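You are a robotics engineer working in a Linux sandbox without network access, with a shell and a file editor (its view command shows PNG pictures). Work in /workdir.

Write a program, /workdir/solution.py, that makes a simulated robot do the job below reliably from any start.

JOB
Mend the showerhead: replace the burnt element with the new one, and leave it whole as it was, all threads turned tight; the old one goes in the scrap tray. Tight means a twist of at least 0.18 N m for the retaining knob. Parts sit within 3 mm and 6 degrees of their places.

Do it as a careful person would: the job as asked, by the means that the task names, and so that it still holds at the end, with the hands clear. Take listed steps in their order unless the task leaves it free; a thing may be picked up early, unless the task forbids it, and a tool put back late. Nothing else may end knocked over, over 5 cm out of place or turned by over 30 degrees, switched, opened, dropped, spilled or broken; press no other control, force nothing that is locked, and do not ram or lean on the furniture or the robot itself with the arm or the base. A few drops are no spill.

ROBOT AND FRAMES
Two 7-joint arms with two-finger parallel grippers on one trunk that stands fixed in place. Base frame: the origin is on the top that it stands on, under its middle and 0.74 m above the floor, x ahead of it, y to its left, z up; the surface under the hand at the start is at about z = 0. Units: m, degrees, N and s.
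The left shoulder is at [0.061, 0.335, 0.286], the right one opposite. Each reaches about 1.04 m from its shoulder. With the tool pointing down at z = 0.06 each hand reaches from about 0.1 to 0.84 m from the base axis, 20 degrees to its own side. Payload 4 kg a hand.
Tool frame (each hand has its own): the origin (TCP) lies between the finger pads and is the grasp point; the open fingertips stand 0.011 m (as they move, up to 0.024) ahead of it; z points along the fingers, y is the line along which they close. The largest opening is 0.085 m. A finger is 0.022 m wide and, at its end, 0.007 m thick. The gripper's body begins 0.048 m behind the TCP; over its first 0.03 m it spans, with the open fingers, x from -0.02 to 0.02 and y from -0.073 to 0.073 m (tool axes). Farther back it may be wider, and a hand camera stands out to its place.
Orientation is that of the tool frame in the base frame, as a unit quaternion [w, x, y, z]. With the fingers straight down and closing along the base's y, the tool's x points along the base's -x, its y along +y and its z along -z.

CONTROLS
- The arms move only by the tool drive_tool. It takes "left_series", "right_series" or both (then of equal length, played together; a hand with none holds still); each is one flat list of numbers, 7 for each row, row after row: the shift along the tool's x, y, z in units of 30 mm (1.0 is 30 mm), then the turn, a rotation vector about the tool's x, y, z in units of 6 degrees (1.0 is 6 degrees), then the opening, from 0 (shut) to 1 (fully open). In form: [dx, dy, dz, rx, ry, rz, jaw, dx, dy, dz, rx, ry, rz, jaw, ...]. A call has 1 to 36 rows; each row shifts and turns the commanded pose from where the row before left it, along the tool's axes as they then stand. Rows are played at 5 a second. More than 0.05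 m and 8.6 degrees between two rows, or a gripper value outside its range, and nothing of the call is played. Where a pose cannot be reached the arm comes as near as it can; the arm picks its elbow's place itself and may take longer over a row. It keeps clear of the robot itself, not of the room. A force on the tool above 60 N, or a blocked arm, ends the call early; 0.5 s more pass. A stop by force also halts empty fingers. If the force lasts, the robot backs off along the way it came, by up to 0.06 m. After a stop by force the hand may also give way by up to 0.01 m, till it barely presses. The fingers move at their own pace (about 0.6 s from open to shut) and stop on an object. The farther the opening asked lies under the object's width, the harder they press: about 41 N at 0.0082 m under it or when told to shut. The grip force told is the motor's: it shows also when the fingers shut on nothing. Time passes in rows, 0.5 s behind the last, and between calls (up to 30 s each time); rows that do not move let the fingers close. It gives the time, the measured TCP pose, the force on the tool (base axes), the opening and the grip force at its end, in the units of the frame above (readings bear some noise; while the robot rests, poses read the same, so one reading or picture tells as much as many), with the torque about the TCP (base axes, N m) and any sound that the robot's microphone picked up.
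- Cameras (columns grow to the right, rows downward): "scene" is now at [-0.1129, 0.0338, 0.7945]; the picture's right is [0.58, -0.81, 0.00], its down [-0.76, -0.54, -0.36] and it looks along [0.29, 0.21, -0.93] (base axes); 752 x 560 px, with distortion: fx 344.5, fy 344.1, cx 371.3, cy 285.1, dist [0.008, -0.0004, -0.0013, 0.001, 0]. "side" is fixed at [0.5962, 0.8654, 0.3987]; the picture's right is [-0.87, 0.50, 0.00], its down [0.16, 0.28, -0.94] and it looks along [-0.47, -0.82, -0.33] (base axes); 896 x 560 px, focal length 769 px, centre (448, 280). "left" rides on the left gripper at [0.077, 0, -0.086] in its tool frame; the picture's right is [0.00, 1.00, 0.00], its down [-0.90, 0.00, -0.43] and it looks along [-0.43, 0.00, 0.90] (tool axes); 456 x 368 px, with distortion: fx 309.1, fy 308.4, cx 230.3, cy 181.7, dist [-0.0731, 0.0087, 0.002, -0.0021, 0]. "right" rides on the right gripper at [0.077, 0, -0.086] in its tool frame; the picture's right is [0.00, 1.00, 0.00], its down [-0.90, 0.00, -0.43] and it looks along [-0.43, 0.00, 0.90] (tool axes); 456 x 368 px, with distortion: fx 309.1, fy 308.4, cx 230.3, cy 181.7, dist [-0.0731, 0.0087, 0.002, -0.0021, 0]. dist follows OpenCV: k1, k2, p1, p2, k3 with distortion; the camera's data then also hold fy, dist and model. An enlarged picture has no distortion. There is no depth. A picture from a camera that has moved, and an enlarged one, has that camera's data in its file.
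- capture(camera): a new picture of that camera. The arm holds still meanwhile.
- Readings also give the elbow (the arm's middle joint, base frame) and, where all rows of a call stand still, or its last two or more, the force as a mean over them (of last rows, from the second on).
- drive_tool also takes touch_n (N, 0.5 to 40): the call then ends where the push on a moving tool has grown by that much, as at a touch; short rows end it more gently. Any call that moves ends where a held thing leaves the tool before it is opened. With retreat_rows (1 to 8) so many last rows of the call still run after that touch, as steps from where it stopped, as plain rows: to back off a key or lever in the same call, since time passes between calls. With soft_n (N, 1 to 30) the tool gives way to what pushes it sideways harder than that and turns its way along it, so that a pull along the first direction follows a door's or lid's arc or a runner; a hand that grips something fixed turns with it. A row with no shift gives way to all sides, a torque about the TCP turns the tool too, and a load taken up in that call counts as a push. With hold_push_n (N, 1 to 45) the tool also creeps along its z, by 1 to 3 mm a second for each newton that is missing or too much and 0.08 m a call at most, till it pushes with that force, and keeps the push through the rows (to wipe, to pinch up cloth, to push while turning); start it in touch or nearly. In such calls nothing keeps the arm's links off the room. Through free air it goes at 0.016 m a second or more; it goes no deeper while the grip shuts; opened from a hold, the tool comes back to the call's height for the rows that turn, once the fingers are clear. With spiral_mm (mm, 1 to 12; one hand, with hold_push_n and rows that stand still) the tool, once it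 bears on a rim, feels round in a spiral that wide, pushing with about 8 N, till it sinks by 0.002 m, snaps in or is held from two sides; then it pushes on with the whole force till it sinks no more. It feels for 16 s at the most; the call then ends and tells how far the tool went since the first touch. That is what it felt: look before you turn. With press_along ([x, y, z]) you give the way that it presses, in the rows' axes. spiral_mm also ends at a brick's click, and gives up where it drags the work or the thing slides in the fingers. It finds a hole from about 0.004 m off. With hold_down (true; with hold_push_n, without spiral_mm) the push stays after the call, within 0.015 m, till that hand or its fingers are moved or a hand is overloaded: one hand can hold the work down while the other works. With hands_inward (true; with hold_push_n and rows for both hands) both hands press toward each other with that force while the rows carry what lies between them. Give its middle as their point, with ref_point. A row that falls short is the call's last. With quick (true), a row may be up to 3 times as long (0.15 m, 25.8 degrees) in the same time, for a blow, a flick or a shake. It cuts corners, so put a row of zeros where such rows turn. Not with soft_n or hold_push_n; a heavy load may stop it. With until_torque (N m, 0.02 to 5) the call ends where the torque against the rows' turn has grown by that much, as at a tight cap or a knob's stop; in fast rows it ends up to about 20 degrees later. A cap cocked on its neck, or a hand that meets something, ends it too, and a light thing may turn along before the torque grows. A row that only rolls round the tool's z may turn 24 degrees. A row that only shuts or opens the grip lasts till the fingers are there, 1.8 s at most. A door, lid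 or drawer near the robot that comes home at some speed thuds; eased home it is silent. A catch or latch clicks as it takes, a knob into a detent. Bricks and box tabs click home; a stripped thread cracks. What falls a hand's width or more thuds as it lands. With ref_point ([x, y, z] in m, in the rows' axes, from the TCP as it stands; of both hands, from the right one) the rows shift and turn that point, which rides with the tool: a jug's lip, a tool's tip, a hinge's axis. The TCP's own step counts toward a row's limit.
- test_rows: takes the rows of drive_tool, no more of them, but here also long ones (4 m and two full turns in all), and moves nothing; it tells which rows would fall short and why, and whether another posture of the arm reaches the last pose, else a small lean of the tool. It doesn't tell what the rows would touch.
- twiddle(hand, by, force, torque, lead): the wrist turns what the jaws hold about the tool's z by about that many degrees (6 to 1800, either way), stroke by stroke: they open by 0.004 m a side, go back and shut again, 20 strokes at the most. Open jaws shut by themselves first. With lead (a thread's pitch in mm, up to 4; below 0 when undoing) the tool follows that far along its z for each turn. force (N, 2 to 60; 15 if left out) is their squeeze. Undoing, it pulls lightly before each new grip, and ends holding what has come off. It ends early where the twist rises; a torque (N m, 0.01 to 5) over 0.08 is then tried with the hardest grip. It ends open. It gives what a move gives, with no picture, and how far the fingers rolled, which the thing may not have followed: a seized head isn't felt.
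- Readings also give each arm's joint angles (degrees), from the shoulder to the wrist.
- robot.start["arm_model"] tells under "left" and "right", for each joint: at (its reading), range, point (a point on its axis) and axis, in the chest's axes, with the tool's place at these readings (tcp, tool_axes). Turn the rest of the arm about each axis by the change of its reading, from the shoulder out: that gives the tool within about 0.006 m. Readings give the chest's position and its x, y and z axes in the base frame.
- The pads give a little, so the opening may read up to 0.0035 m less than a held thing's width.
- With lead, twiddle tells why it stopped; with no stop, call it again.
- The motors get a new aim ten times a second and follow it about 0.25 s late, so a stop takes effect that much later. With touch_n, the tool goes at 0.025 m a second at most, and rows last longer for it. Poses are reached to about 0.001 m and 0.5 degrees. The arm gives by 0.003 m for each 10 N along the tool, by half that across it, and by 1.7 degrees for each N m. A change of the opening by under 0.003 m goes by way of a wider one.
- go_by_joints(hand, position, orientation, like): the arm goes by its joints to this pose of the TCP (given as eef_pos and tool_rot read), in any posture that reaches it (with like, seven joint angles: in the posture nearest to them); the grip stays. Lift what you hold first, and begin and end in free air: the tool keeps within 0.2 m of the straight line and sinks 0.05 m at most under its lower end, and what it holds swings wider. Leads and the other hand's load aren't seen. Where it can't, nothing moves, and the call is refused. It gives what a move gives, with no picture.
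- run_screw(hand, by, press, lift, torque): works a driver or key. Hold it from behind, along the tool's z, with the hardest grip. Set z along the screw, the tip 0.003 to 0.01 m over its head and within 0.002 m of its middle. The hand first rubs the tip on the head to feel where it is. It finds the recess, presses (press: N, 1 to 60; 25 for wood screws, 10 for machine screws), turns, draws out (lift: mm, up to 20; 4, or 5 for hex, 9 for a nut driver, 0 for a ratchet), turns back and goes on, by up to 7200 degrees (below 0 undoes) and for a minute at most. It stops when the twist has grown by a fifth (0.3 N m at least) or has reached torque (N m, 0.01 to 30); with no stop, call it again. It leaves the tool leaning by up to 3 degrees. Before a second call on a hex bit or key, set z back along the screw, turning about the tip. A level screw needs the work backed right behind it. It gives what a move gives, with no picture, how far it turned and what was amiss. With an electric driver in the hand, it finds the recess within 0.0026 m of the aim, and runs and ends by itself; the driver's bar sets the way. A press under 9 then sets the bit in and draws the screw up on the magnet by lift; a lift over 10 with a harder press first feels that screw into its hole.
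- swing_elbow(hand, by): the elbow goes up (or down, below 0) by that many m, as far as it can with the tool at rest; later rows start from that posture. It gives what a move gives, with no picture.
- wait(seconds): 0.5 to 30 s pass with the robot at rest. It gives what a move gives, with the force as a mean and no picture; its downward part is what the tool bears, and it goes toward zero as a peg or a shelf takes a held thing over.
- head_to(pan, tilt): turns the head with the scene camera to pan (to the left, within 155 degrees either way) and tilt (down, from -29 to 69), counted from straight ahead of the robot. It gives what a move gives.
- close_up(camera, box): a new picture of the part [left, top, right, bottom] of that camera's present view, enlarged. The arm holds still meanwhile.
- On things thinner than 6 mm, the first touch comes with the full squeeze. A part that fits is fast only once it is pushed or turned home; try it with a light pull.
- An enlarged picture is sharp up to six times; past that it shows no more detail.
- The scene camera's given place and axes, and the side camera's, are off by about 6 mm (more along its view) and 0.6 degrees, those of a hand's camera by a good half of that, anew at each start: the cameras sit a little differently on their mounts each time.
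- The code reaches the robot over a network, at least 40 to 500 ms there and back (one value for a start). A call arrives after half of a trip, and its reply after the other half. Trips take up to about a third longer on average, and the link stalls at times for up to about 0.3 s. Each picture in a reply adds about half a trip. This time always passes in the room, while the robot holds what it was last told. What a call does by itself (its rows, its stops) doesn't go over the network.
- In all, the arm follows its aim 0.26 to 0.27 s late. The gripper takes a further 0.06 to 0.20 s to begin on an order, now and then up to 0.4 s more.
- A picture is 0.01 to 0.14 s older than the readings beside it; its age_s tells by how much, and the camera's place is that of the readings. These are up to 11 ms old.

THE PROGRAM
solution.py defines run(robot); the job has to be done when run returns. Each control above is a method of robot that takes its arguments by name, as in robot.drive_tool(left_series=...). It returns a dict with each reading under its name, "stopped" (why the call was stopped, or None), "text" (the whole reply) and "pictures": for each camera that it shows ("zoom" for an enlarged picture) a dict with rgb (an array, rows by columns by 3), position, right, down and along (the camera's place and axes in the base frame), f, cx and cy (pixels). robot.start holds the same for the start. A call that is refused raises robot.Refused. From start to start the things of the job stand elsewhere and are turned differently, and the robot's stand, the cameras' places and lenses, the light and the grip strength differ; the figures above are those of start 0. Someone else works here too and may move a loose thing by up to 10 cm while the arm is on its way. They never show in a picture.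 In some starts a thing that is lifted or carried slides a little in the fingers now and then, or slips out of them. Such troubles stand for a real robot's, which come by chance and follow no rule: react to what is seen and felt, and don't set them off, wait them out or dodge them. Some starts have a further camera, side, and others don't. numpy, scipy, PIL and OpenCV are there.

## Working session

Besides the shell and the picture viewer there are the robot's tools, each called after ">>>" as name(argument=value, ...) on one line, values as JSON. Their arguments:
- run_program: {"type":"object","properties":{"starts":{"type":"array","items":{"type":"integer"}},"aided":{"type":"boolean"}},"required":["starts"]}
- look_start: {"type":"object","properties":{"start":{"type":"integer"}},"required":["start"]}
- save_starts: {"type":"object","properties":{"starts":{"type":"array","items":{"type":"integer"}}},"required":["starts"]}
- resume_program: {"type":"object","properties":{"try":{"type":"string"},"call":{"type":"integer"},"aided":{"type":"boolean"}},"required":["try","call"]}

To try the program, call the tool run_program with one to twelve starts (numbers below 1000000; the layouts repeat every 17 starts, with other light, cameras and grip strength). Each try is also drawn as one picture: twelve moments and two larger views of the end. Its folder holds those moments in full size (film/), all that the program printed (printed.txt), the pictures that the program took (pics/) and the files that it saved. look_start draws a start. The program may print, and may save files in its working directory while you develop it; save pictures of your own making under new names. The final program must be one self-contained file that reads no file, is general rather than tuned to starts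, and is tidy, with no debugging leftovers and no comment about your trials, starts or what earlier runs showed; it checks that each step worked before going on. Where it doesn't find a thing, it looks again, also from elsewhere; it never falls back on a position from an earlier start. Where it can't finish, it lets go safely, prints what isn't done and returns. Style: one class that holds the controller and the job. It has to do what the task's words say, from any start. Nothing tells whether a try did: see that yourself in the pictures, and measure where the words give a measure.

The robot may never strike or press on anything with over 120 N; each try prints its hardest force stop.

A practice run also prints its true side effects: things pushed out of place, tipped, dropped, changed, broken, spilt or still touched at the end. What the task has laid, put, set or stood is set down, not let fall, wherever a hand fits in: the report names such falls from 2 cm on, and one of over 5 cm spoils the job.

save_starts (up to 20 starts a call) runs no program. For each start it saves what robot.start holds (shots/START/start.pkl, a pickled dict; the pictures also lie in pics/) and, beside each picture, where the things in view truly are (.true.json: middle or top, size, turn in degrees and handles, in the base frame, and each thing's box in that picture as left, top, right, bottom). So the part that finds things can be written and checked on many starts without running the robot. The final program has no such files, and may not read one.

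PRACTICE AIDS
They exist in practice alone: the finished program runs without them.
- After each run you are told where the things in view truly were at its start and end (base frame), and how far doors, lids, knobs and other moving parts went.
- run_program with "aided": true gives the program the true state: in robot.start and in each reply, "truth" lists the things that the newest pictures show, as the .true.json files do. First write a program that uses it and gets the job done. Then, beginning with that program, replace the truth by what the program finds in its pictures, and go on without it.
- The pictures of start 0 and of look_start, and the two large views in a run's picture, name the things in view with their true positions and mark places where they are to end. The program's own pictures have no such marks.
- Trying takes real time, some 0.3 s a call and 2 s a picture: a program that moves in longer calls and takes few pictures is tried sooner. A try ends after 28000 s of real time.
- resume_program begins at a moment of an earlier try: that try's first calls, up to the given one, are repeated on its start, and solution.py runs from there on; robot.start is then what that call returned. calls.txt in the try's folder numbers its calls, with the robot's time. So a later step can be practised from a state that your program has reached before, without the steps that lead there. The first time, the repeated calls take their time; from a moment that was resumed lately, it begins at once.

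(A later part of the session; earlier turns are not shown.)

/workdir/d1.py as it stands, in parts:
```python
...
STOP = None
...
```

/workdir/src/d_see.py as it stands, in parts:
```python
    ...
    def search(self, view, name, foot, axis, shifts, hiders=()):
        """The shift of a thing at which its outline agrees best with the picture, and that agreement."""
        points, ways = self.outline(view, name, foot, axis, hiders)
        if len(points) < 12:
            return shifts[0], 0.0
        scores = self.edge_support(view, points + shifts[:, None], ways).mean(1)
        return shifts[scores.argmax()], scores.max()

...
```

>>> run_program(starts=[112,113,114,115,116,117,118,119,120,121,123,125])

```text
start 112: the program ran to its end; ended at 743 s after 324 calls; force stops 0; side effects: none; picture: runs/029_start112/film.png
truly, at the start (base frame, m): shower body middle [0.22, -0.053, 0.064], turned -158.0 degrees; spray rose middle [0.187, -0.067, 0.091], turned -158.0 degrees; new element middle [0.208, 0.161, 0.026], turned -27.0 degrees; retaining knob middle [0.187, -0.067, 0.125], turned -158.0 degrees; shower scrap top [0.25, -0.256, 0.004], turned -89.0 degrees; leaflet middle [0.596, -0.058, 0.133], turned -92.0 degrees; green lead middle [0.462, -0.554, 0.002]; blue lead middle [0.512, -0.612, 0.002]; small yellow t-shirt middle [0.424, -0.403, 0.021]; blue plug middle [0.398, -0.593, 0.006], turned -75.0 degrees; blue plug middle [0.398, -0.631, 0.006], turned 86.0 degrees; green plug middle [0.348, -0.535, 0.006], turned -77.0 degrees; green plug middle [0.348, -0.573, 0.006], turned -79.0 degrees; small orange t-shirt middle [0.429, 0.28, 0.023]; white plug middle [0.348, -0.65, 0.006], turned 89.0 degrees; spares tray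 middle [0.244, 0.182, 0.011], turned -72.0 degrees
truly, at the end (base frame, m): shower body middle [0.216, -0.052, 0.064], turned -156.0 degrees; spray rose middle [0.183, -0.066, 0.091], turned -157.0 degrees; new element middle [0.183, -0.067, 0.052], turned -35.0 degrees; retaining knob middle [0.183, -0.067, 0.125], turned -175.0 degrees; burnt element middle [0.248, -0.249, 0.026], turned 153.0 degrees; shower scrap top [0.25, -0.256, 0.004], turned -89.0 degrees; green plug middle [0.348, -0.573, 0.006], turned -79.0 degrees; yellow plug middle [0.348, 0.549, 0.006], turned -80.0 degrees; green plug middle [0.348, -0.535, 0.006], turned -77.0 degrees; yellow plug middle [0.348, 0.511, 0.006], turned 69.0 degrees; blue plug middle [0.398, -0.593, 0.006], turned -75.0 degrees; black plug middle [0.398, 0.491, 0.006], turned -70.0 degrees; white plug middle [0.348, -0.65, 0.006], turned 89.0 degrees; blue plug middle [0.398, -0.631, 0.006], turned 86.0 degrees; black plug middle [0.398, 0.453, 0.006], turned -75.0 degrees; red plug middle [0.348, 0.433, 0.006], turned -84.0 degrees
END 11 of 11

start 113: the program ran to its end; ended at 750 s after 330 calls; force stops 0; side effects: none; picture: runs/029_start113/film.png
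truly, at the start (base frame, m): shower body middle [0.226, -0.109, 0.064], turned -162.0 degrees; spray rose middle [0.192, -0.121, 0.091], turned -162.0 degrees; new element middle [0.159, 0.086, 0.026], turned -135.0 degrees; retaining knob middle [0.192, -0.121, 0.125], turned -162.0 degrees; shower scrap top [0.207, -0.305, 0.004], turned -97.0 degrees; leaflet middle [0.539, -0.156, 0.133], turned -87.0 degrees; small yellow t-shirt middle [0.374, -0.453, 0.021]; green lead middle [0.412, -0.604, 0.002]; green plug middle [0.298, -0.585, 0.006], turned -77.0 degrees; blue plug middle [0.348, -0.643, 0.006], turned -75.0 degrees; green plug middle [0.298, -0.623, 0.006], turned -79.0 degrees; blue lead middle [0.462, -0.662, 0.002]; blue plug middle [0.348, -0.681, 0.006], turned 86.0 degrees; white plug middle [0.298, -0.7, 0.006], turned 89.0 degrees; scrap tray middle [0.207, -0.305, 0.011], turned -97.0 degrees; small orange t-shirt middle [0.379, 0.23, 0.023]
truly, at the end (base frame, m): shower body middle [0.223, -0.11, 0.064], turned -162.0 degrees; spray rose middle [0.188, -0.121, 0.091], turned -159.0 degrees; new element middle [0.188, -0.122, 0.052], turned -155.0 degrees; retaining knob middle [0.188, -0.122, 0.125], turned -180.0 degrees; burnt element middle [0.208, -0.3, 0.026], turned 143.0 degrees; shower scrap top [0.207, -0.305, 0.004], turned -97.0 degrees; green plug middle [0.298, -0.585, 0.006], turned -77.0 degrees; small yellow t-shirt middle [0.374, -0.453, 0.021]; green plug middle [0.298, -0.623, 0.006], turned -79.0 degrees; blue plug middle [0.348, -0.643, 0.006], turned -75.0 degrees; green lead middle [0.412, -0.604, 0.002]; yellow plug middle [0.298, 0.461, 0.006], turned 69.0 degrees; black plug middle [0.348, 0.441, 0.006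], turned -70.0 degrees; yellow lead middle [0.412, 0.48, 0.002]; blue plug middle [0.348, -0.681, 0.006], turned 86.0 degrees; white plug middle [0.298, -0.7, 0.006], turned 89.0 degrees
END 11 of 11

start 114: the program ran to its end; ended at 651 s after 323 calls; force stops 0; side effects: none; picture: runs/029_start114/film.png
truly, at the start (base frame, m): shower body middle [0.212, -0.084, 0.064], turned -176.0 degrees; spray rose middle [0.176, -0.087, 0.091], turned -176.0 degrees; new element middle [0.222, 0.055, 0.022], turned 6.0 degrees; retaining knob middle [0.176, -0.087, 0.125], turned -176.0 degrees; shower scrap top [0.249, -0.264, 0.004], turned -93.0 degrees; small yellow t-shirt middle [0.424, -0.403, 0.021]; green lead middle [0.462, -0.554, 0.002]; green plug middle [0.348, -0.535, 0.006], turned -77.0 degrees; blue plug middle [0.398, -0.593, 0.006], turned -75.0 degrees; leaflet middle [0.649, -0.048, 0.133], turned -94.0 degrees; blue lead middle [0.512, -0.612, 0.002]; green plug middle [0.348, -0.573, 0.006], turned -79.0 degrees; blue plug middle [0.398, -0.631, 0.006], turned 86.0 degrees; white plug middle [0.348, -0.65, 0.006], turned 89.0 degrees; scrap tray middle [0.249, -0.264, 0.011], turned -93.0 degrees
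truly, at the end (base frame, m): shower body middle [0.212, -0.084, 0.064], turned -180.0 degrees; heating chamber middle [0.176, -0.085, 0.056], turned -179.0 degrees; strainer disc middle [0.176, -0.085, 0.09], turned -178.0 degrees; spray rose middle [0.176, -0.085, 0.091], turned -178.0 degrees; new element middle [0.176, -0.085, 0.052], turned -10.0 degrees; retaining knob middle [0.176, -0.085, 0.125], turned 164.0 degrees; burnt element middle [0.25, -0.259, 0.026], turned -176.0 degrees; shower scrap top [0.249, -0.264, 0.004], turned -93.0 degrees; yellow plug middle [0.348, 0.549, 0.006], turned -80.0 degrees; green plug middle [0.348, -0.573, 0.006], turned -79.0 degrees; green plug middle [0.348, -0.535, 0.006], turned -77.0 degrees; yellow plug middle [0.348, 0.511, 0.006], turned 69.0 degrees; blue plug middle [0.398, -0.593, 0.006], turned -75.0 degrees; black plug middle [0.398, 0.491, 0.006], turned -70.0 degrees; white plug middle [0.348, -0.65, 0.006], turned 89.0 degrees; blue plug middle [0.398, -0.631, 0.006], turned 86.0 degrees
END 11 of 11

start 115: the program ran to its end; ended at 766 s after 349 calls; force stops 0; side effects: none; picture: runs/029_start115/film.png
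truly, at the start (base frame, m): shower body middle [0.219, 0.152, 0.064], turned 168.0 degrees; spray rose middle [0.183, 0.16, 0.091], turned 168.0 degrees; new element middle [0.171, 0.287, 0.026], turned -170.0 degrees; retaining knob middle [0.183, 0.16, 0.125], turned 168.0 degrees; shower scrap top [0.204, -0.115, 0.004], turned -86.0 degrees; leaflet middle [0.603, 0.036, 0.133], turned -88.0 degrees; small orange t-shirt middle [0.379, 0.43, 0.023]; scrap tray middle [0.204, -0.115, 0.011], turned -86.0 degrees; red lead middle [0.413, 0.564, 0.002]; red plug middle [0.298, 0.545, 0.006], turned 55.0 degrees; small yellow t-shirt middle [0.374, -0.253, 0.021]; black plug middle [0.348, 0.603, 0.006], turned -75.0 degrees; red plug middle [0.298, 0.583, 0.006], turned -84.0 degrees; black lead middle [0.462, 0.622, 0.002]; spares tray middle [0.204, 0.326, 0.011], turned -90.0 degrees; black plug middle [0.348, 0.641, 0.006], turned -70.0 degrees
truly, at the end (base frame, m): shower body middle [0.281, 0.117, 0.064], turned 170.0 degrees; spray rose middle [0.245, 0.123, 0.091], turned 167.0 degrees; new element middle [0.245, 0.123, 0.052], turned -129.0 degrees; retaining knob middle [0.245, 0.123, 0.125], turned -102.0 degrees; burnt element middle [0.2, -0.1, 0.026], turned 161.0 degrees; shower scrap top [0.204, -0.115, 0.004], turned -86.0 degrees; black plug middle [0.348, 0.603, 0.006], turned -75.0 degrees; red plug middle [0.298, 0.545, 0.006], turned 55.0 degrees; red plug middle [0.298, 0.583, 0.006], turned -84.0 degrees; white plug middle [0.298, -0.5, 0.006], turned 89.0 degrees; blue plug middle [0.348, -0.481, 0.006], turned 86.0 degrees; red lead middle [0.413, 0.564, 0.002]; small orange t-shirt middle [0.379, 0.43, 0.023]; blue plug middle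 [0.348, -0.443, 0.006], turned -75.0 degrees; green plug middle [0.298, -0.423, 0.006], turned -79.0 degrees; black lead middle [0.462, 0.622, 0.002]
END 11 of 11

start 116: the program ran to its end; ended at 745 s after 323 calls; force stops 0; side effects: none; picture: runs/029_start116/film.png
truly, at the start (base frame, m): shower body middle [0.219, 0.027, 0.064], turned 145.0 degrees; spray rose middle [0.19, 0.048, 0.091], turned 145.0 degrees; new element middle [0.036, 0.171, 0.022], turned -125.0 degrees; retaining knob middle [0.19, 0.048, 0.125], turned 145.0 degrees; shower scrap top [0.192, -0.237, 0.004], turned -92.0 degrees; leaflet middle [0.585, 0.012, 0.133], turned -95.0 degrees; small yellow t-shirt middle [0.374, -0.353, 0.021]; small orange t-shirt middle [0.379, 0.33, 0.023]; scrap tray middle [0.192, -0.237, 0.011], turned -92.0 degrees; spares tray middle [0.215, 0.217, 0.011], turned -89.0 degrees; red lead middle [0.413, 0.464, 0.002]; red plug middle [0.298, 0.445, 0.006], turned 55.0 degrees; red plug middle [0.298, 0.483, 0.006], turned -84.0 degrees; green lead middle [0.412, -0.504, 0.002]; black plug middle [0.348, 0.503, 0.006], turned -75.0 degrees; green plug middle [0.298, -0.485, 0.006], turned -77.0 degrees
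truly, at the end (base frame, m): shower body middle [0.218, 0.028, 0.064], turned 144.0 degrees; spray rose middle [0.189, 0.05, 0.091], turned 145.0 degrees; new element middle [0.189, 0.049, 0.052], turned -86.0 degrees; retaining knob middle [0.189, 0.049, 0.125], turned 128.0 degrees; burnt element middle [0.198, -0.229, 0.026], turned 34.0 degrees; shower scrap top [0.192, -0.237, 0.004], turned -92.0 degrees; black plug middle [0.348, 0.541, 0.006], turned -70.0 degrees; blue plug middle [0.348, -0.543, 0.006], turned -75.0 degrees; blue plug middle [0.348, -0.581, 0.006], turned 86.0 degrees; yellow plug middle [0.298, 0.561, 0.006], turned 69.0 degrees; black plug middle [0.348, 0.503, 0.006], turned -75.0 degrees; yellow plug middle [0.298, 0.599, 0.006], turned -80.0 degrees; green plug middle [0.298, -0.523, 0.006], turned -79.0 degrees; white plug middle [0.298, -0.6, 0.006], turned 89.0 degrees; red plug middle [0.298, 0.483, 0.006], turned -84.0 degrees; green plug middle [0.298, -0.485, 0.006], turned -77.0 degrees
END 11 of 11

start 117: the program ran to its end; ended at 814 s after 369 calls; force stops 0; side effects: none; picture: runs/029_start117/film.png
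truly, at the start (base frame, m): shower body middle [0.174, 0.104, 0.064], turned -163.0 degrees; spray rose middle [0.14, 0.093, 0.091], turned -163.0 degrees; new element middle [0.139, 0.234, 0.022], turned 94.0 degrees; retaining knob middle [0.14, 0.093, 0.125], turned -163.0 degrees; shower scrap top [0.246, -0.134, 0.004], turned -86.0 degrees; small orange t-shirt middle [0.429, 0.43, 0.023]; leaflet middle [0.614, 0.096, 0.133], turned -90.0 degrees; red lead middle [0.463, 0.564, 0.002]; red plug middle [0.348, 0.545, 0.006], turned 55.0 degrees; black plug middle [0.398, 0.603, 0.006], turned -75.0 degrees; black lead middle [0.512, 0.622, 0.002]; red plug middle [0.348, 0.583, 0.006], turned -84.0 degrees; black plug middle [0.398, 0.641, 0.006], turned -70.0 degrees; scrap tray middle [0.246, -0.134, 0.011], turned -86.0 degrees; yellow lead middle [0.462, 0.68, 0.002]; yellow plug middle [0.348, 0.661, 0.006], turned 69.0 degrees
truly, at the end (base frame, m): shower body middle [0.176, 0.1, 0.064], turned -159.0 degrees; spray rose middle [0.142, 0.087, 0.091], turned -164.0 degrees; new element middle [0.142, 0.088, 0.052], turned 168.0 degrees; retaining knob middle [0.142, 0.088, 0.125], turned -105.0 degrees; burnt element middle [0.241, -0.121, 0.026], turned 152.0 degrees; shower scrap top [0.246, -0.134, 0.004], turned -86.0 degrees; red plug middle [0.348, 0.545, 0.006], turned 55.0 degrees; red plug middle [0.348, 0.583, 0.006], turned -84.0 degrees; white plug middle [0.348, -0.5, 0.006], turned 89.0 degrees; black plug middle [0.398, 0.603, 0.006], turned -75.0 degrees; blue plug middle [0.398, -0.481, 0.006], turned 86.0 degrees; black plug middle [0.398, 0.641, 0.006], turned -70.0 degrees; yellow plug middle [0.348, 0.661, 0.006], turned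 69.0 degrees; small orange t-shirt middle [0.429, 0.43, 0.023]; blue plug middle [0.398, -0.443, 0.006], turned -75.0 degrees; red lead middle [0.463, 0.564, 0.002]
284 Trouble: the fingers missed the knob.
END 11 of 11

start 118: the program ran to its end; ended at 711 s after 343 calls; force stops 0; side effects: none; picture: runs/029_start118/film.png
truly, at the start (base frame, m): shower body middle [0.203, 0.185, 0.064], turned 172.0 degrees; spray rose middle [0.168, 0.19, 0.091], turned 172.0 degrees; new element middle [0.293, 0.352, 0.026], turned -31.0 degrees; retaining knob middle [0.168, 0.19, 0.125], turned 172.0 degrees; shower scrap top [0.234, -0.086, 0.004], turned -78.0 degrees; leaflet middle [0.632, 0.001, 0.133], turned -93.0 degrees; small orange t-shirt middle [0.429, 0.48, 0.023]; red plug middle [0.348, 0.595, 0.006], turned 55.0 degrees; red plug middle [0.348, 0.633, 0.006], turned -84.0 degrees; red lead middle [0.463, 0.614, 0.002]; black plug middle [0.398, 0.653, 0.006], turned -75.0 degrees; spares tray middle [0.251, 0.367, 0.011], turned -87.0 degrees; small yellow t-shirt middle [0.424, -0.203, 0.021]; scrap tray middle [0.234, -0.086, 0.011], turned -78.0 degrees; black plug middle [0.398, 0.691, 0.006], turned -70.0 degrees; yellow plug middle [0.348, 0.711, 0.006], turned 69.0 degrees
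truly, at the end (base frame, m): shower body middle [0.204, 0.191, 0.064], turned 172.0 degrees; spray rose middle [0.168, 0.196, 0.091], turned 172.0 degrees; new element middle [0.168, 0.196, 0.052], turned -24.0 degrees; retaining knob middle [0.168, 0.196, 0.125], turned 132.0 degrees; burnt element middle [0.231, -0.091, 0.026], turned 158.0 degrees; shower scrap top [0.234, -0.086, 0.004], turned -78.0 degrees; red plug middle [0.348, 0.595, 0.006], turned 55.0 degrees; small orange t-shirt middle [0.429, 0.48, 0.023]; red plug middle [0.348, 0.633, 0.006], turned -84.0 degrees; white plug middle [0.348, -0.45, 0.006], turned 89.0 degrees; blue plug middle [0.398, -0.431, 0.006], turned 86.0 degrees; red lead middle [0.463, 0.614, 0.002]; blue plug middle [0.398, -0.393, 0.006], turned -75.0 degrees; green plug middle [0.348, -0.373, 0.006], turned -79.0 degrees; black lead middle [0.512, 0.672, 0.002]; spares tray middle [0.251, 0.367, 0.011], turned -87.0 degrees
END 11 of 11

start 119: the program ran to its end; ended at 807 s after 409 calls; force stops 0; side effects: none; picture: runs/029_start119/film.png
truly, at the start (base frame, m): shower body middle [0.152, 0.166, 0.064], turned 133.0 degrees; spray rose middle [0.127, 0.192, 0.091], turned 133.0 degrees; new element middle [0.263, 0.438, 0.026], turned -4.0 degrees; retaining knob middle [0.127, 0.192, 0.125], turned 133.0 degrees; shower scrap top [0.237, -0.074, 0.004], turned -88.0 degrees; leaflet middle [0.598, 0.156, 0.133], turned -89.0 degrees; small orange t-shirt middle [0.429, 0.48, 0.023]; scrap tray middle [0.237, -0.074, 0.011], turned -88.0 degrees; small yellow t-shirt middle [0.424, -0.203, 0.021]; red plug middle [0.348, 0.595, 0.006], turned 55.0 degrees; red plug middle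 [0.348, 0.633, 0.006], turned -84.0 degrees; red lead middle [0.463, 0.614, 0.002]; black plug middle [0.398, 0.653, 0.006], turned -75.0 degrees; spares tray middle [0.245, 0.416, 0.011], turned -103.0 degrees; black plug middle [0.398, 0.691, 0.006], turned -70.0 degrees; black lead middle [0.512, 0.672, 0.002]
truly, at the end (base frame, m): shower body middle [0.153, 0.167, 0.064], turned 133.0 degrees; heating chamber middle [0.129, 0.193, 0.056], turned 132.0 degrees; strainer disc middle [0.129, 0.193, 0.09], turned 134.0 degrees; spray rose middle [0.129, 0.193, 0.091], turned 134.0 degrees; new element middle [0.129, 0.194, 0.052], turned -29.0 degrees; retaining knob middle [0.129, 0.194, 0.125], turned 118.0 degrees; burnt element middle [0.23, -0.071, 0.026], turned 168.0 degrees; shower scrap top [0.237, -0.074, 0.004], turned -88.0 degrees; red plug middle [0.348, 0.595, 0.006], turned 55.0 degrees; small orange t-shirt middle [0.429, 0.48, 0.023]; red plug middle [0.348, 0.633, 0.006], turned -84.0 degrees; black plug middle [0.398, 0.653, 0.006], turned -75.0 degrees; white plug middle [0.348, -0.45, 0.006], turned 89.0 degrees; blue plug middle [0.398, -0.431, 0.006], turned 86.0 degrees; black plug middle [0.398, 0.691, 0.006], turned -70.0 degrees; red lead middle [0.463, 0.614, 0.002]
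END 11 of 11

start 120: the program ran to its end; ended at 691 s after 331 calls; force stops 0; side effects: none; picture: runs/029_start120/film.png
truly, at the start (base frame, m): shower body middle [0.279, -0.052, 0.064], turned -150.0 degrees; spray rose middle [0.248, -0.07, 0.091], turned -150.0 degrees; new element middle [0.162, 0.221, 0.026], turned -37.0 degrees; retaining knob middle [0.248, -0.07, 0.125], turned -150.0 degrees; shower scrap top [0.188, -0.278, 0.004], turned -89.0 degrees; leaflet middle [0.58, -0.007, 0.133], turned -90.0 degrees; small yellow t-shirt middle [0.374, -0.403, 0.021]; small orange t-shirt middle [0.379, 0.28, 0.023]; green lead middle [0.412, -0.554, 0.002]; green plug middle [0.298, -0.535, 0.006], turned -77.0 degrees; scrap tray middle [0.188, -0.278, 0.011], turned -89.0 degrees; blue plug middle [0.348, -0.593, 0.006], turned -75.0 degrees; green plug middle [0.298, -0.573, 0.006], turned -79.0 degrees; spares tray middle [0.2, 0.17, 0.011], turned -90.0 degrees; blue lead middle [0.462, -0.612, 0.002]; blue plug middle [0.348, -0.631, 0.006], turned 86.0 degrees
truly, at the end (base frame, m): shower body middle [0.275, -0.048, 0.064], turned -150.0 degrees; spray rose middle [0.244, -0.066, 0.091], turned -150.0 degrees; new element middle [0.244, -0.066, 0.052], turned -4.0 degrees; retaining knob middle [0.244, -0.066, 0.125], turned -170.0 degrees; burnt element middle [0.194, -0.271, 0.026], turned 158.0 degrees; shower scrap top [0.187, -0.278, 0.004], turned -89.0 degrees; blue plug middle [0.348, -0.593, 0.006], turned -75.0 degrees; green plug middle [0.298, -0.573, 0.006], turned -79.0 degrees; green plug middle [0.298, -0.535, 0.006], turned -77.0 degrees; blue plug middle [0.348, -0.631, 0.006],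 turned 86.0 degrees; green lead middle [0.412, -0.554, 0.002]; white plug middle [0.298, -0.65, 0.006], turned 89.0 degrees; black plug middle [0.348, 0.453, 0.006], turned -75.0 degrees; small yellow t-shirt middle [0.374, -0.403, 0.021]; red plug middle [0.298, 0.433, 0.006], turned -84.0 degrees; blue lead middle [0.462, -0.612, 0.002]
END 11 of 11

start 121: the program ran to its end; ended at 652 s after 322 calls; force stops 0; side effects: none; picture: runs/029_start121/film.png
truly, at the start (base frame, m): shower body middle [0.255, -0.097, 0.064], turned -146.0 degrees; spray rose middle [0.226, -0.117, 0.091], turned -146.0 degrees; new element middle [0.204, 0.25, 0.022], turned 43.0 degrees; retaining knob middle [0.226, -0.117, 0.125], turned -146.0 degrees; shower scrap top [0.211, -0.294, 0.004], turned -102.0 degrees; small yellow t-shirt middle [0.374, -0.453, 0.021]; leaflet middle [0.563, -0.154, 0.133], turned -89.0 degrees; green lead middle [0.412, -0.604, 0.002]; green plug middle [0.298, -0.585, 0.006], turned -77.0 degrees; scrap tray middle [0.211, -0.294, 0.011], turned -102.0 degrees; blue plug middle [0.348, -0.643, 0.006], turned -75.0 degrees; green plug middle [0.298, -0.623, 0.006], turned -79.0 degrees; blue lead middle [0.462, -0.662, 0.002]; small orange t-shirt middle [0.379, 0.23, 0.023]; blue plug middle [0.348, -0.681, 0.006], turned 86.0 degrees; white plug middle [0.298, -0.7, 0.006], turned 89.0 degrees
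truly, at the end (base frame, m): shower body middle [0.255, -0.098, 0.064], turned -146.0 degrees; spray rose middle [0.225, -0.119, 0.091], turned -146.0 degrees; new element middle [0.225, -0.119, 0.052], turned 49.0 degrees; retaining knob middle [0.225, -0.119, 0.125], turned -163.0 degrees; burnt element middle [0.206, -0.279, 0.026], turned -156.0 degrees; shower scrap top [0.211, -0.294, 0.004], turned -102.0 degrees; green plug middle [0.298, -0.585, 0.006], turned -77.0 degrees; small yellow t-shirt middle [0.374, -0.453, 0.021]; yellow plug middle [0.298, 0.499, 0.006], turned -80.0 degrees; green plug middle [0.298, -0.623, 0.006], turned -79.0 degrees; blue plug middle [0.348, -0.643, 0.006], turned -75.0 degrees; green lead middle [0.412, -0.604, 0.002]; yellow plug middle [0.298, 0.461, 0.006], turned 69.0 degrees; black plug middle [0.348, 0.441, 0.006], turned -70.0 degrees; yellow lead middle [0.412, 0.48, 0.002]; blue plug middle [0.348, -0.681, 0.006], turned 86.0 degrees
END 11 of 11

start 123: the program ran to its end; ended at 665 s after 327 calls; force stops 0; side effects: none; picture: runs/029_start123/film.png
truly, at the start (base frame, m): shower body middle [0.313, -0.088, 0.064], turned -155.0 degrees; spray rose middle [0.28, -0.103, 0.091], turned -155.0 degrees; new element middle [0.237, 0.16, 0.026], turned -145.0 degrees; retaining knob middle [0.28, -0.103, 0.125], turned -155.0 degrees; shower scrap top [0.227, -0.286, 0.004], turned -96.0 degrees; leaflet middle [0.576, -0.139, 0.133], turned -93.0 degrees; small yellow t-shirt middle [0.374, -0.453, 0.021]; small orange t-shirt middle [0.379, 0.23, 0.023]; spares tray middle [0.204, 0.119, 0.011], turned -87.0 degrees; scrap tray middle [0.227, -0.286, 0.011], turned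 -96.0 degrees; green lead middle [0.412, -0.604, 0.002]; green plug middle [0.298, -0.585, 0.006], turned -77.0 degrees; red lead middle [0.413, 0.364, 0.002]; blue lead middle [0.462, -0.662, 0.002]; blue plug middle [0.348, -0.643, 0.006], turned -75.0 degrees; green plug middle [0.298, -0.623, 0.006], turned -79.0 degrees
truly, at the end (base frame, m): shower body middle [0.313, -0.088, 0.064], turned -155.0 degrees; heating chamber middle [0.28, -0.103, 0.056], turned -155.0 degrees; strainer disc middle [0.28, -0.103, 0.09], turned -155.0 degrees; spray rose middle [0.28, -0.103, 0.091], turned -155.0 degrees; new element middle [0.28, -0.103, 0.052], turned -165.0 degrees; retaining knob middle [0.28, -0.103, 0.125], turned -158.0 degrees; burnt element middle [0.231, -0.281, 0.026], turned -94.0 degrees; shower scrap top [0.227, -0.286, 0.004], turned -96.0 degrees; green plug middle [0.298, -0.585, 0.006], turned -77.0 degrees; small yellow t-shirt middle [0.374, -0.453, 0.021]; green plug middle [0.298, -0.623, 0.006], turned -79.0 degrees; yellow plug middle [0.298, 0.499, 0.006], turned -80.0 degrees; blue plug middle [0.348, -0.643, 0.006], turned -75.0 degrees; green lead middle [0.412, -0.604, 0.002]; yellow plug middle [0.298, 0.461, 0.006], turned 69.0 degrees; black plug middle [0.348, 0.441, 0.006], turned -70.0 degrees
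END 11 of 11

start 125: the program ran to its end; ended at 694 s after 348 calls; force stops 0; side effects: none; picture: runs/029_start125/film.png
truly, at the start (base frame, m): shower body middle [0.182, 0.018, 0.064], turned -161.0 degrees; spray rose middle [0.148, 0.007, 0.091], turned -161.0 degrees; new element middle [0.056, 0.24, 0.022], turned 126.0 degrees; retaining knob middle [0.148, 0.007, 0.125], turned -161.0 degrees; shower scrap top [0.211, -0.191, 0.004], turned -94.0 degrees; leaflet middle [0.538, -0.034, 0.133], turned -89.0 degrees; small orange t-shirt middle [0.379, 0.33, 0.023]; spares tray middle [0.219, 0.229, 0.011], turned -84.0 degrees; small yellow t-shirt middle [0.374, -0.353, 0.021]; scrap tray middle [0.211, -0.191, 0.011], turned -94.0 degrees; red lead middle [0.413, 0.464, 0.002]; red plug middle [0.298, 0.445, 0.006], turned 55.0 degrees
truly, at the end (base frame, m): shower body middle [0.178, 0.015, 0.064], turned -162.0 degrees; spray rose middle [0.144, 0.003, 0.091], turned -162.0 degrees; new element middle [0.144, 0.003, 0.052], turned 158.0 degrees; retaining knob middle [0.144, 0.003, 0.125], turned -179.0 degrees; burnt element middle [0.201, -0.199, 0.026], turned -176.0 degrees; shower scrap top [0.211, -0.192, 0.004], turned -94.0 degrees; blue plug middle [0.348, -0.543, 0.006], turned -75.0 degrees; blue plug middle [0.348, -0.581, 0.006], turned 86.0 degrees; black plug middle [0.348, 0.541, 0.006], turned -70.0 degrees; yellow plug middle [0.298, 0.561, 0.006], turned 69.0 degrees; green plug middle [0.298, -0.523, 0.006], turned -79.0 degrees; white plug middle [0.298, -0.6, 0.006], turned 89.0 degrees; black plug middle [0.348, 0.503, 0.006], turned -75.0 degrees; yellow plug middle [0.298, 0.599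, 0.006], turned -80.0 degrees; green plug middle [0.298, -0.485, 0.006], turned -77.0 degrees; red plug middle [0.298, 0.483, 0.006], turned -84.0 degrees
END 11 of 11
```

```bash
cd /workdir; cat src/*.py > final_v2.py
cat > summ.py <<'E'
import sys,re
for d in sys.argv[1:]:
    L=open(d+'/log.txt').read().split('\n')
    ys=[float(re.search(r'\[(.*?)\]',l).group(1).split()[1]) for l in L if l.split()[2:3]==['held']]
    tw=[l.split('twist')[1].split('[')[1] for l in L if l.split()[2:3]==['twist']]
    odd=[' '.join(l.split()[:1]+l.split()[2:4]) for l in L if re.search('NOHELD|NOSEE|NOTONROD|TROUBLE|NOTBARE|NOREACH|STOP|LOST|REFUSED',l)]
    hi=[l.split()[0]+':'+l.split(']')[2].split()[0] for l in L if l.split()[2:3]==['lower'] and abs(float(l.split(']')[2].split()[0]))>3]
    print(d[9:],f'y {min(ys):.1f}..{max(ys):.1f}',tw,odd,hi,'threads',sum('onthread' in l for l in L),[l.split('heard: ')[1][:-2] for l in L if 'HEARD' in l])
E
python summ.py runs/029_* runs/028_*
```

```text
start112 y 0.0..0.2 ['0.26, 0.33, 0.3] True'] [] [] threads 5 ['pop', 'snap']
start113 y 0.1..0.4 ['0.17, 0.29, 0.24] True'] [] ['250:26.2', '289:4.9'] threads 5 ['pop', 'snap']
start114 y 0.0..0.1 ['0.27, 0.5, 0.48] True'] [] [] threads 5 ['pop', 'snap']
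start115 y 0.1..0.4 ['0.18, 0.27, 0.48] True'] ['206 NOSEE body'] [] threads 6 ['pop', 'snap']
start116 y -0.1..0.1 ['0.36, 0.44, 0.3] True'] [] [] threads 5 ['pop', 'snap']
start117 y -1.0..-0.7 ['0.33, 0.33, 0.18] True'] ['284 TROUBLE the', '288 NOSEE knob'] ['210:96.8', '330:4.1'] threads 5 ['pop', 'snap']
start118 y -0.7..-0.4 ['0.38, 0.27, 0.37] True'] [] [] threads 6 ['pop', 'snap']
start119 y -0.3..0.1 ['0.37, 0.34, 0.17] True'] [] [] threads 8 ['pop', 'snap']
start120 y -0.1..0.1 ['0.29, 0.44, 0.39] True'] [] ['214:48.2'] threads 5 ['pop', 'snap']
start121 y -0.4..-0.1 ['0.28, 0.28, 0.21] True'] [] [] threads 5 ['pop', 'snap']
start123 y 0.0..0.2 ['0.39, 0.31, 0.37] True'] [] ['286:3.7'] threads 6 ['pop', 'snap']
start125 y -0.3..-0.1 ['0.17, 0.3, 0.58] True'] [] ['213:97.1'] threads 5 ['pop', 'snap']
start101 y -0.8..0.4 ['0.39, 0.06, 0.42] True'] ['254 TROUBLE the', '258 NOSEE strainer'] ['216:96.1'] threads 6 ['pop', 'snap']
start102 y -1.0..0.9 ['0.31, 0.47, 0.18] True'] [] ['317:25.3'] threads 9 ['pop', 'snap']
start103 y -0.2..0.2 ['0.34, 0.19, 0.45] True'] [] [] threads 6 ['pop', 'snap']
start104 y -0.2..0.7 ['0.33, 0.2, 0.47] True'] ['205 TROUBLE the', '209 NOSEE chamber'] [] threads 5 ['pop', 'snap']
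start105 y -1.2..-0.0 ['0.33, 0.14, 0.24] True'] [] [] threads 5 ['pop', 'snap']
start106 y -2.2..-0.4 ['0.38, 0.48, 0.17] True'] ['112 NOHELD knob', '140 NOHELD strainer', '154 NOHELD chamber', '203 NOHELD new', '241 TROUBLE the'] ['189:-5.7', '205:97.8', '212:91.7', '219:97.4', '226:98.6', '233:98.3', '240:97.3', '303:26.3'] threads 7 ['pop', 'snap']
start107 y -1.0..-0.1 ['0.35, 0.5, 0.52] True'] ['28 NOSEE rose', '297 TROUBLE the', '301 NOSEE rose'] ['241:97.2'] threads 7 ['pop', 'snap']
start108 y -0.6..1.9 ['0.42, 0.52, 0.46] True'] ['149 NOHELD chamber', '249 NOHELD strainer'] ['184:-5.2', '251:45.3', '258:46.0'] threads 6 ['pop', 'snap']
start109 y -1.1..0.3 ['0.28, 0.32, 0.32] True'] [] [] threads 5 ['pop', 'snap']
start110 y -1.2..-0.2 ['0.29, 0.16, 0.36] True'] [] [] threads 5 ['pop', 'snap']
start111 y -0.5..0.4 ['0.18, 0.37, 0.24] True'] [] [] threads 5 ['pop', 'snap']
start98 y -0.9..0.2 ['0.34, 0.19, 0.4] True'] [] [] threads 5 ['pop', 'snap']
```

```bash
cd /workdir && for x in 029_start113:250 029_start117:210 029_start120:214 029_start125:213 028_start101:216 028_start102:317 028_start107:241; do r=${x%:*}; n=${x#*:}; echo == $r; grep -B3 -A3 "^$n .*lower" runs/$r/log.txt | cut -c1-150; done; grep -A22 "STEP 10" runs/029_start117/log.txt | cut -c1-150
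```

```text
== 029_start113
243  525.0  grasp right rose [215.7   0. ] [-0.  -0.  62.9] 0.0322 [0.2, 0.8, -0.1]
247  530.3  see body [ 189.2 -122.9   -0. ] moved [-0.6 -0.2 -0. ] 0.89 76 
248  530.3  held rose [ 0.5  0.2 62.9] -0.0 
250  539.9  lower [ 188.6 -123.   128.9] [217.6  -0. ] 26.2 [0.3, -1.3, -1.4]
254  544.4  see body [ 189.2 -122.4    0. ] moved [0.  0.5 0. ] 0.89 76 
255  544.4  held rose [ 0.5  0.2 63. ] 0.0 
257  555.4  lower [ 188.6 -122.5  129. ] [217.6   0. ] -0.2 [-0.4, -0.3, 0.4]
== 029_start117
203  451.3  grasp right new element [235.8   0. ] [ 0.1 -0.  53.8] 0.0316 [0.6, -0.5, 2.8]
207  455.8  see body [139.5  92.    0. ] moved [-0.3 -0.9  0. ] 0.91 152 
208  455.8  held new element [ 0.7 -0.9 54.1] -0.0 
210  462.1  lower [140.   90.9  84.1] [239.4  -0. ] 96.8 [0.0, -0.3, -0.6]
214  465.6  see body [140.4  91.5   0.1] moved [ 0.8 -0.5  0.1] 0.93 152 
215  465.6  held new element [ 0.7 -1.  54.1] 0.0 
217  476.8 HEARD ['heard: snap']
== 029_start120
207  425.4  grasp right chamber [238.1   0. ] [-0.3  0.  58.2] 0.0477 [0.3, -0.3, 0.5]
211  429.7  see body [245.  -72.2  -0.1] moved [-0.2 -0.3 -0.1] 0.88 112 
212  429.7  held chamber [ 0.  -0.1 58.7] -0.0 
214  437.9  lower [245.1 -72.3  88.7] [214.5  -0. ] 48.2 [0.1, -1.6, -0.5]
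218  442.2  see body [245.  -72.2  -0. ] moved [-0. -0. -0.] 0.9 116 
219  442.2  held chamber [ 0.  -0.1 58.7] -0.0 
221  452.8  lower [245.1 -72.3  88.7] [214.5  -0. ] -0.5 [0.1, 1.2, 0.9]
== 029_start125
206  413.8  grasp left new element [123.6   0. ] [-1.3  0.  52.9] 0.0316 [0.0, 0.3, -1.0]
210  418.2  see body [149.    8.   -0.1] moved [-0.2  0.1 -0.1] 0.93 156 
211  418.2  held new element [-1.5 -0.2 52.8] 0.0 
213  423.1  lower [149.7   6.6  82.8] [125.5   0. ] 97.1 [0.8, -0.4, 0.2]
217  426.0  see body [148.8   7.2  -0.3] moved [-0.2 -0.7 -0.3] 0.94 152 
218  426.0  held new element [-1.5 -0.2 52.8] 0.0 
220  436.1 HEARD ['heard: snap']
== 028_start101
209  419.9  grasp right new element [204.6   0. ] [-0.7  0.  54.4] 0.0319 [0.8, 0.1, -0.3]
213  425.0  see body [165.5 189.2  -0.1] moved [ 0.1  0.2 -0.1] 0.91 152 
214  425.0  held new element [ 0.2 -0.1 54.6] -0.0 
216  430.4  lower [165.5 189.   84.6] [236.9  -0. ] 96.1 [0.4, -0.2, -0.3]
220  433.2  see body [165.2 188.9   0. ] moved [-0.2 -0.3  0. ] 0.93 151 
221  433.2  held new element [-0.5 -0.4 54.5] 0.0 
223  443.4 HEARD ['heard: snap']
== 028_start102
310  585.5  grasp right rose [221.   0.] [-0.8  0.  62.6] 0.0323 [0.1, -0.2, 0.5]
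314  590.1  see body [125.2 194.4  -0. ] moved [ 0.2 -0.4 -0. ] 0.86 85 
315  590.1  held rose [ 0.1 -0.4 62.9] 0.0 
317  598.8  lower [125.4 194.1 128.9] [227.6   0. ] 25.3 [-1.0, 0.0, -0.3]
321  602.8  see body [124.6 194.8  -0. ] moved [-0.5  0.4 -0. ] 0.9 83 
322  602.8  held rose [-0.5 -0.9 63. ] 0.0 
324  612.8  lower [125.7 194.6 129. ] [227.6   0. ] 0.1 [1.3, 0.6, -0.6]
== 028_start107
234  482.2  grasp right new element [206.9   0. ] [ 0.1 -0.  53.3] 0.0318 [0.2, -0.2, 0.3]
238  487.3  see body [117.  172.5  -0.1] moved [-0.  -0.  -0.1] 0.94 157 
239  487.3  held new element [ 0.3 -0.3 53.1] 0.0 
241  493.2  lower [116.9 172.1  83.1] [213.6   0. ] 97.2 [0.7, -1.3, 0.3]
245  496.5  see body [117.2 172.6  -0.1] moved [ 0.2  0.1 -0.1] 0.95 152 
246  496.5  held new element [ 0.1 -0.3 53.6] 0.0 
248  507.4 HEARD ['heard: snap']
277  577.0 STEP 10 screw the knob tight right
280  580.8  see knob [261.2   3.5   0. ] moved [ 0.6 -1.9  0. ] 0.78 72 
284  590.0 TROUBLE the fingers missed the knob
288  596.1  NOSEE knob [243.5  21.5  -1.1] moved [-17.   16.1  -1.1] 0.0 0 
289  596.1  find knob [230.4  56.5  -1.8] 0.78 73
292  602.1  see knob [229.6  55.9   1.1] moved [-0.9 -0.6 -0.9] 0.77 73 
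295  609.6  grasp right knob [129.1 -15. ] [ 6.   0.  23.5] 0.0322 [0.2, 0.4, 0.4]
300  616.9  held knob [ 7.8 -1.  23.2] -15.0 
302  623.5  lower [324.2 -21.6  24.4] [209.5 -15. ] 1.1 [0.1, 0.5, 0.6]
303  625.2  letgo knob [326.  -19.4   1.1]
306  628.0  see knob [324.8 -21.7   0.2] moved [-1.2 -2.3  0.2] 0.76 72 
309  635.7  grasp right knob [209.5   0. ] [ 0.4 -0.  26.3] 0.032 [-1.3, -0.4, -0.2]
314  642.4  see rose [142.7  86.8  66. ] moved [ 0.2 -0.2 -0. ] 0.72 130 
317  645.4  see rose [142.9  87.3  66.1] moved [0.1 0.6 0.1] 0.75 118 
317  645.4  plan right (4.42, 0.0, 36.0, 239, array([131., 371.]))
321  653.4  see rose [142.7  87.2  66.1] moved [-0.2 -0.1  0.1] 0.79 119 
325  659.8  see rose [142.7  87.2  66. ] moved [-0.  0. -0.] 0.77 118 
327  661.9  see rose [142.7  87.2  66. ] moved [ 0. -0. -0.] 0.77 119 
328  661.9  held knob [ 2.1 -0.9 25.6] 0.0 
330  667.3  lower [142.4  84.9 149.1] [239.4   0. ] 4.1 [0.8, -0.2, 1.7]
331  669.4  turn 239 207 122.5 False [0.6, 2.0, 2.8] [0.01, 0.01, 0.04] 0.032
334  672.9  onthread True 149.9
336  685.3  turn 371 131 122.7 False [-1.2, 0.6, -0.6] [-0.1, 0.02, -0.03] 0.032
```

```bash
cd /workdir && cat sim2.py; cat sim.py | head -150; nproc; cat mkmaps.py
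```

```text
# dev: whole flow on the mock with one thing moved at random before a step
from sim import *
import io,contextlib
from scipy import ndimage
def free(m,w,name,p,pipe=None):
    P=m.map_points(); H=m.MAP['ground']; solid=(H>0.0)&~m.in_tray if name=='new element' and False else H>0
    for n,f in w.part.items():
        if n!=name and np.linalg.norm(f[:2]-w.rod)>.01 and f[2]<.01: solid=solid|(np.linalg.norm(P-f[:2],axis=-1)<PARTS[n].radius)
    for a in m.arms.values(): solid=solid|(np.linalg.norm(P-a.base,axis=-1)<.055)
    solid=solid|(np.linalg.norm(P,axis=-1)<.06)|(P[...,0]<-.01)
    def body(rod,pipe):
        o=P-rod; al=np.clip(o@m.heading(pipe),0,.127)
        return (np.linalg.norm(o,axis=-1)<.06)|(np.linalg.norm(o-al[...,None]*m.heading(pipe),axis=-1)<.02)
    if name=='body': return not (solid&body(p,pipe)).any()
    solid=solid|body(w.rod,w.pipe)
    return not (solid&(np.linalg.norm(P-p,axis=-1)<PARTS[name].radius+.005)).any()
def trial(seed,kind):
    rng=np.random.default_rng(seed); n=int(rng.integers(17,41))
    w=World(n%17); m=Stub(w); m.log=[]; w.m=m; w.gap=(1,); M=pickle.load(open(f'v/map{n}.pkl','rb'))
    m.MAP=M; m.TR=M['tray']; w.setup(M['rod'].copy(),M['pipe'],M['loose']['new element'].copy())
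    if kind=='body': step,name=int(rng.choice([1,2,3,4,5,5,6,8,10])),'body'
    else: step=int(rng.integers(6,11)); name=['new element','chamber','strainer','rose','knob'][step-6]
    do=m.do_step; count=[0]; info=['']
    def do_step(a):
        if count[0]==step:
            if m.worker is None: m.choose_worker()
            for _ in range(200):
                d=rng.uniform(.04,.1)*m.heading(rng.uniform(0,360)); pipe=w.pipe+rng.uniform(-15,15)
                if name=='body' and free(m,w,name,w.rod+d,pipe):
                    for f in w.part.values():
                        if np.linalg.norm(f[:2]-w.rod)<.005: f[:2]+=d
                    w.rod=w.rod+d; w.pipe=pipe; info[0]=f'{w.rod.round(3)} {pipe:.0f}'; break
                if name!='body' and free(m,w,name,w.part[name][:2]+d): w.part[name][:2]+=d; w.part[name][2]=0; info[0]=f'{w.part[name].round(3)}'; break
        count[0]+=1; return do(a)
    m.do_step=do_step; out=io.StringIO()
    try:
        with contextlib.redirect_stdout(out): m.mend()
    except Exception as e: out.write('CRASH '+repr(e)+'\n')
    L=out.getvalue().strip().split('\n'); print(seed,'map',n,name,'step',step,info[0],m.worker,round(w.t),w.gap[0],'OK' if 'mended' in L[-1] else 'FAIL',*sorted(set(L[:-1])),L[-1][:50] if 'mended' not in L[-1] else '',flush=True)
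    return m,w
if __name__=='__main__':
    for s in sys.argv[2:]: trial(int(s),sys.argv[1])
# dev: whole flow on a kinematic world with stubbed vision
from dev_vis import *
from dev_truth import truth,paint
from mock import Mock
import sys,time
PARTS=G['PARTS']; UP=G['UP']
class World(Mock):
    def setup(s,rod,pipe,el):
        s.rod=rod; s.pipe=pipe; s.part={n:np.r_[rod,p.seat] for n,p in PARTS.items()}; s.part['new element']=np.array(el); s.hold={'left':None,'right':None}; s.turns=0; s.on=True; s.yaw={}
    def row(s,h,row,kw):
        m=s.m; o=G['OTHER'][h]; g=m.robot_gap(m.balls(h,s.q[h]),m.balls(o,s.q[o]))
        if g<s.gap[0]: s.gap=(round(g,4),h,round(s.t))
        p,R=s.cmd[h]; yaw=np.degrees(np.arctan2(R[1,1],R[0,1])); d=(yaw-s.yaw.get(h,yaw)+180)%360-180; s.yaw[h]=yaw; s.F[h]=np.zeros(3); s.T[h]=np.zeros(3)
        H=s.hold[h]
        if row[6]>0: s.w[h]=row[6]*.085; s.hold[h]=None; return
        if H is None:
            s.w[h]=0
            for n,f in s.part.items():
                if np.linalg.norm(p-f-PARTS[n].grip*UP)<.011 and PARTS[n].width>s.w[h]: s.hold[h]=(n,R.T@(f-p)); s.w[h]=PARTS[n].width
            if np.linalg.norm(p[:2]-s.rod-.085*m.heading(s.pipe))<.008 and p[2]<.035: s.w[h]=.0246
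            return
        n,o=H; f=p+R@o
        if kw.get('touch_n')==15:
            d_=f[:2]-s.part[n][:2]
            for g_ in s.part.values():
                if np.linalg.norm(g_[:2]-s.rod)<.004: g_[:2]+=d_
            s.rod=s.rod+d_; return
        over=np.linalg.norm(f[:2]-s.rod)<.003; stop=None
        if n=='knob' and over and (s.on or f[2]<.1242):
            if s.on or d<0:
                s.turns+=d/360; s.on=s.turns<6.1
            else: s.turns=6.11
            z=.116+.00125*max(s.turns,0) if s.on else .1237
            if s.on and f[2]>z+.001: s.F[h][2]=-7
            if s.turns<0:
                s.T[h][2]=-s.turns*360*.02
                if 'until_torque' in kw: stop='torque, as asked'
            if 'touch_n' in kw and (not s.on or f[2]>z+.002): stop='touch, as asked'; s.cmd[h]=(p+(z-f[2])*UP,R)
            f[2]=z
        else:
            z=PARTS[n].seat if over and n!='knob' else .004+.016*np.hypot(R[2,0],R[2,1]) if n=='burnt element' else 0
            if f[2]<z-.0005 and 'touch_n' in kw: stop='touch, as asked'; s.cmd[h]=(p+(z-f[2])*UP,R); f[2]=z
        s.part[n]=f; return stop
    def wait(s,seconds): s.t+=seconds+.3; return s.reply()
class Stub(G['Mender']):
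    def make_view(s,hand,p): return NS(hand=hand,rgb=p['rgb'],focal=np.array([p['f']]*2),centre=np.array([p['cx'],p['cy']]),origin=np.array(p['position']),axes=np.c_[p['right'],p['down'],p['along']],tool=s.measured(hand),width=s.state[hand+'_width'])
    def sees(s,v,n,f):
        k=len(s.outline(v,n,f,UP,s.hiders(v.hand,n,f))[0]); p=f+s.face_points(n)
        return k>=25 and s.visible(v,p,[*s.fingers(v),*s.hiders(v.hand,n,f)]).sum()>=3
    def learn_table_colour(s,*a): pass
    def add_to_map(s,v): pass
    def find_showerhead(s,v): return (1,s.robot.rod,s.robot.pipe)
    def find_loose(s,v,name): return NS(foot=s.robot.part[name].copy(),score=1,points=50) if s.tray is None or s.sees(v,name,s.robot.part[name]) else None
    def find_scrap_tray(s,v): return s.TR
    def survey(s):
        super().survey(); s.__dict__.update(s.MAP); s.found_at=s.rod
    def foot_on_rod(s,v,n): return s.robot.part[n].copy()
    def confirm(s,v,n,foot,reach,rises=None):
        f=np.r_[s.robot.rod,0] if n=='body' else s.robot.part[n]
        near=np.linalg.norm((f-foot)[:2])<reach
        if near and not s.sees(v,n,f): print('HIDDEN',n,s.aim[v.hand][3:].round()); return None
        return NS(foot=f.copy(),score=.9,points=80) if near else None
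    def fit_pipe(s,v,rod): return s.robot.pipe,.5
    def fit_held(s,h): return True
    def is_bare(s,*a): return True
    def shows_scrap(s,v): return True
    def fit_mount(s,h,views,n,foot): s.log.append(f'cal{h[0]}{len(views)}'); return np.zeros(6)
    def go_by_joints(s,*a): s.J+=1; return super().go_by_joints(*a)
    def do_step(s,a):
        t=s.robot.t; s.J=0; r=super().do_step(a); s.log.append(f'{s.robot.t-t:.0f}'+'j'*s.J); return r
def one(n,show=False):
    w=World(n%17); m=Stub(w); m.log=[]; w.m=m; w.gap=(1,)
    if os.path.exists(f'v/map{n}.pkl'): M=pickle.load(open(f'v/map{n}.pkl','rb'))
    else:
        T=truth(n); k=mender(); paint(k,T,G); P=k.map_points(); t=T['scrap tray']; o=P-t['centre'][:2]
        tr=(abs(o@k.heading(t['yaw']))<t['size'][0]/2)&(abs(o@k.heading(t['yaw']+90))<t['size'][1]/2)
        op=np.zeros_like(k.open_at); op[:]=(k.ground==0)&(P[...,0]>0)&(abs(P[...,1])<.45)&(k.showerhead_distance()[0]>.08)
        for a in k.arms.values(): op&=np.linalg.norm(P-a.base,axis=-1)>.07
        M=dict(rod=k.rod,pipe=k.pipe,loose=k.loose,tray=tr,ground=k.ground,open_at=op)
    m.MAP=M; m.TR=M['tray']; w.setup(M['rod'].copy(),M['pipe'],M['loose']['new element'].copy())
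    places={}; park=m.park
    def p(h,taker):
        nm=m.held[h].name; park(h,taker); places[nm+str(len(places))]=(m.loose[nm].copy(),nm)
    m.park=p
    t0=time.time(); print(n,end=' '); m.mend(); print('   ',m.worker,round(w.t),'s',w.calls,'calls',round(time.time()-t0),'cpu',w.gap,*m.log)
    H=m.ground; im=cv2.applyColorMap(np.uint8(np.sqrt(H/.27)*255),cv2.COLORMAP_TURBO); im[m.open_at[0]&(H==0)]=(255,255,255); im=cv2.resize(im,None,fx=2,fy=2)
    px=lambda q:tuple(int(x) for x in ((q[:2]-G['MAP_CORNER'])/.0025)[::-1])
    cv2.circle(im,px(m.rod),22,(0,0,255),2); cv2.line(im,px(m.rod),px(m.rod+.28*m.heading(m.pipe)),(0,0,255),2)
    for f,nm in places.values(): cv2.circle(im,px(f),int(PARTS[nm].radius/.0025),(255,0,0),-1)
    return np.ascontiguousarray(im[::-1,::-1])
if __name__=='__main__':
    from sheet import sheet
    ns=[int(a) for a in sys.argv[1:]] or list(range(17))
    sheet([one(n) for n in ns],'v/a.png',4,480,labels=ns)
2
# save the surveyed maps of dev runs for the mock
from dev_vis import *
import sys
for run in sys.argv[1:]:
    n=int(run.split('start')[1])
    try: m=restore(os.path.basename(run),1)
    except IndexError: continue
    pickle.dump({k:getattr(m,k) for k in('rod','pipe','loose','tray','ground','open_at','in_tray','covered')},open(f'v/map{n}.pkl','wb'))
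```

```bash
cd /workdir && python mkmaps.py runs/028_* runs/029_* && sed -i 's/n=int(rng.integers(17,41))/n=int(rng.integers(17,41) if seed<1000 else rng.integers(101,122))/' sim2.py && (OMP_NUM_THREADS=1 nohup python sim2.py body $(seq 1000 1099) > s1.txt 2>&1 &) ; (OMP_NUM_THREADS=1 nohup python sim2.py part $(seq 1100 1199) > s2.txt 2>&1 &)
cat > lint.py <<'E'
import ast,re,glob,collections
src=''.join(open(f).read() for f in sorted(glob.glob('src/*.py'))); t=ast.parse(src)
words=collections.Counter(re.findall(r'\w+',src))
for n in ast.walk(t):
    if isinstance(n,ast.FunctionDef):
        if words[n.name]<2 and n.name not in('run','__init__'): print('unused def',n.name)
        loads={x.id for x in ast.walk(n) if isinstance(x,ast.Name) and isinstance(x.ctx,ast.Load)}
        for x in ast.walk(n):
            if isinstance(x,ast.Name) and isinstance(x.ctx,ast.Store) and x.id not in loads and x.id!='_': print('unused local',n.name,x.id)
        for a in n.args.args:
            if a.arg not in loads: print('unused arg',n.name,a.arg)
for n in t.body:
    if isinstance(n,ast.Assign) and words[n.targets[0].id]<2: print('unused const',n.targets[0].id)
    if isinstance(n,(ast.Import,ast.ImportFrom)):
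        for a in n.names:
            if words[a.asname or a.name]<2: print('unused import',a.name)
L=src.split('\n')
for i,l in enumerate(L):
    if len(l)>120: print('long',i+1,len(l))
    if re.match(r'    (def |@|# ---)',l) and L[i-1].strip() and not L[i-1].strip().startswith('@'): print('no blank before',i+1,l)
print(len(L),'lines')
E
python lint.py
```

```text
unused arg rest_pose self
unused arg grip_height self
unused arg open_for self
long 447 123
long 532 122
long 598 121
no blank before 672     # ------------------------------------------------------------------ pictures
long 910 124
long 999 123
long 1021 126
long 1026 124
long 1118 123
long 1407 123
long 1477 121
long 1482 121
long 1492 122
long 1521 129
long 1534 121
long 1539 129
long 1551 121
long 1650 127
long 1693 125
long 1833 124
1903 lines
```

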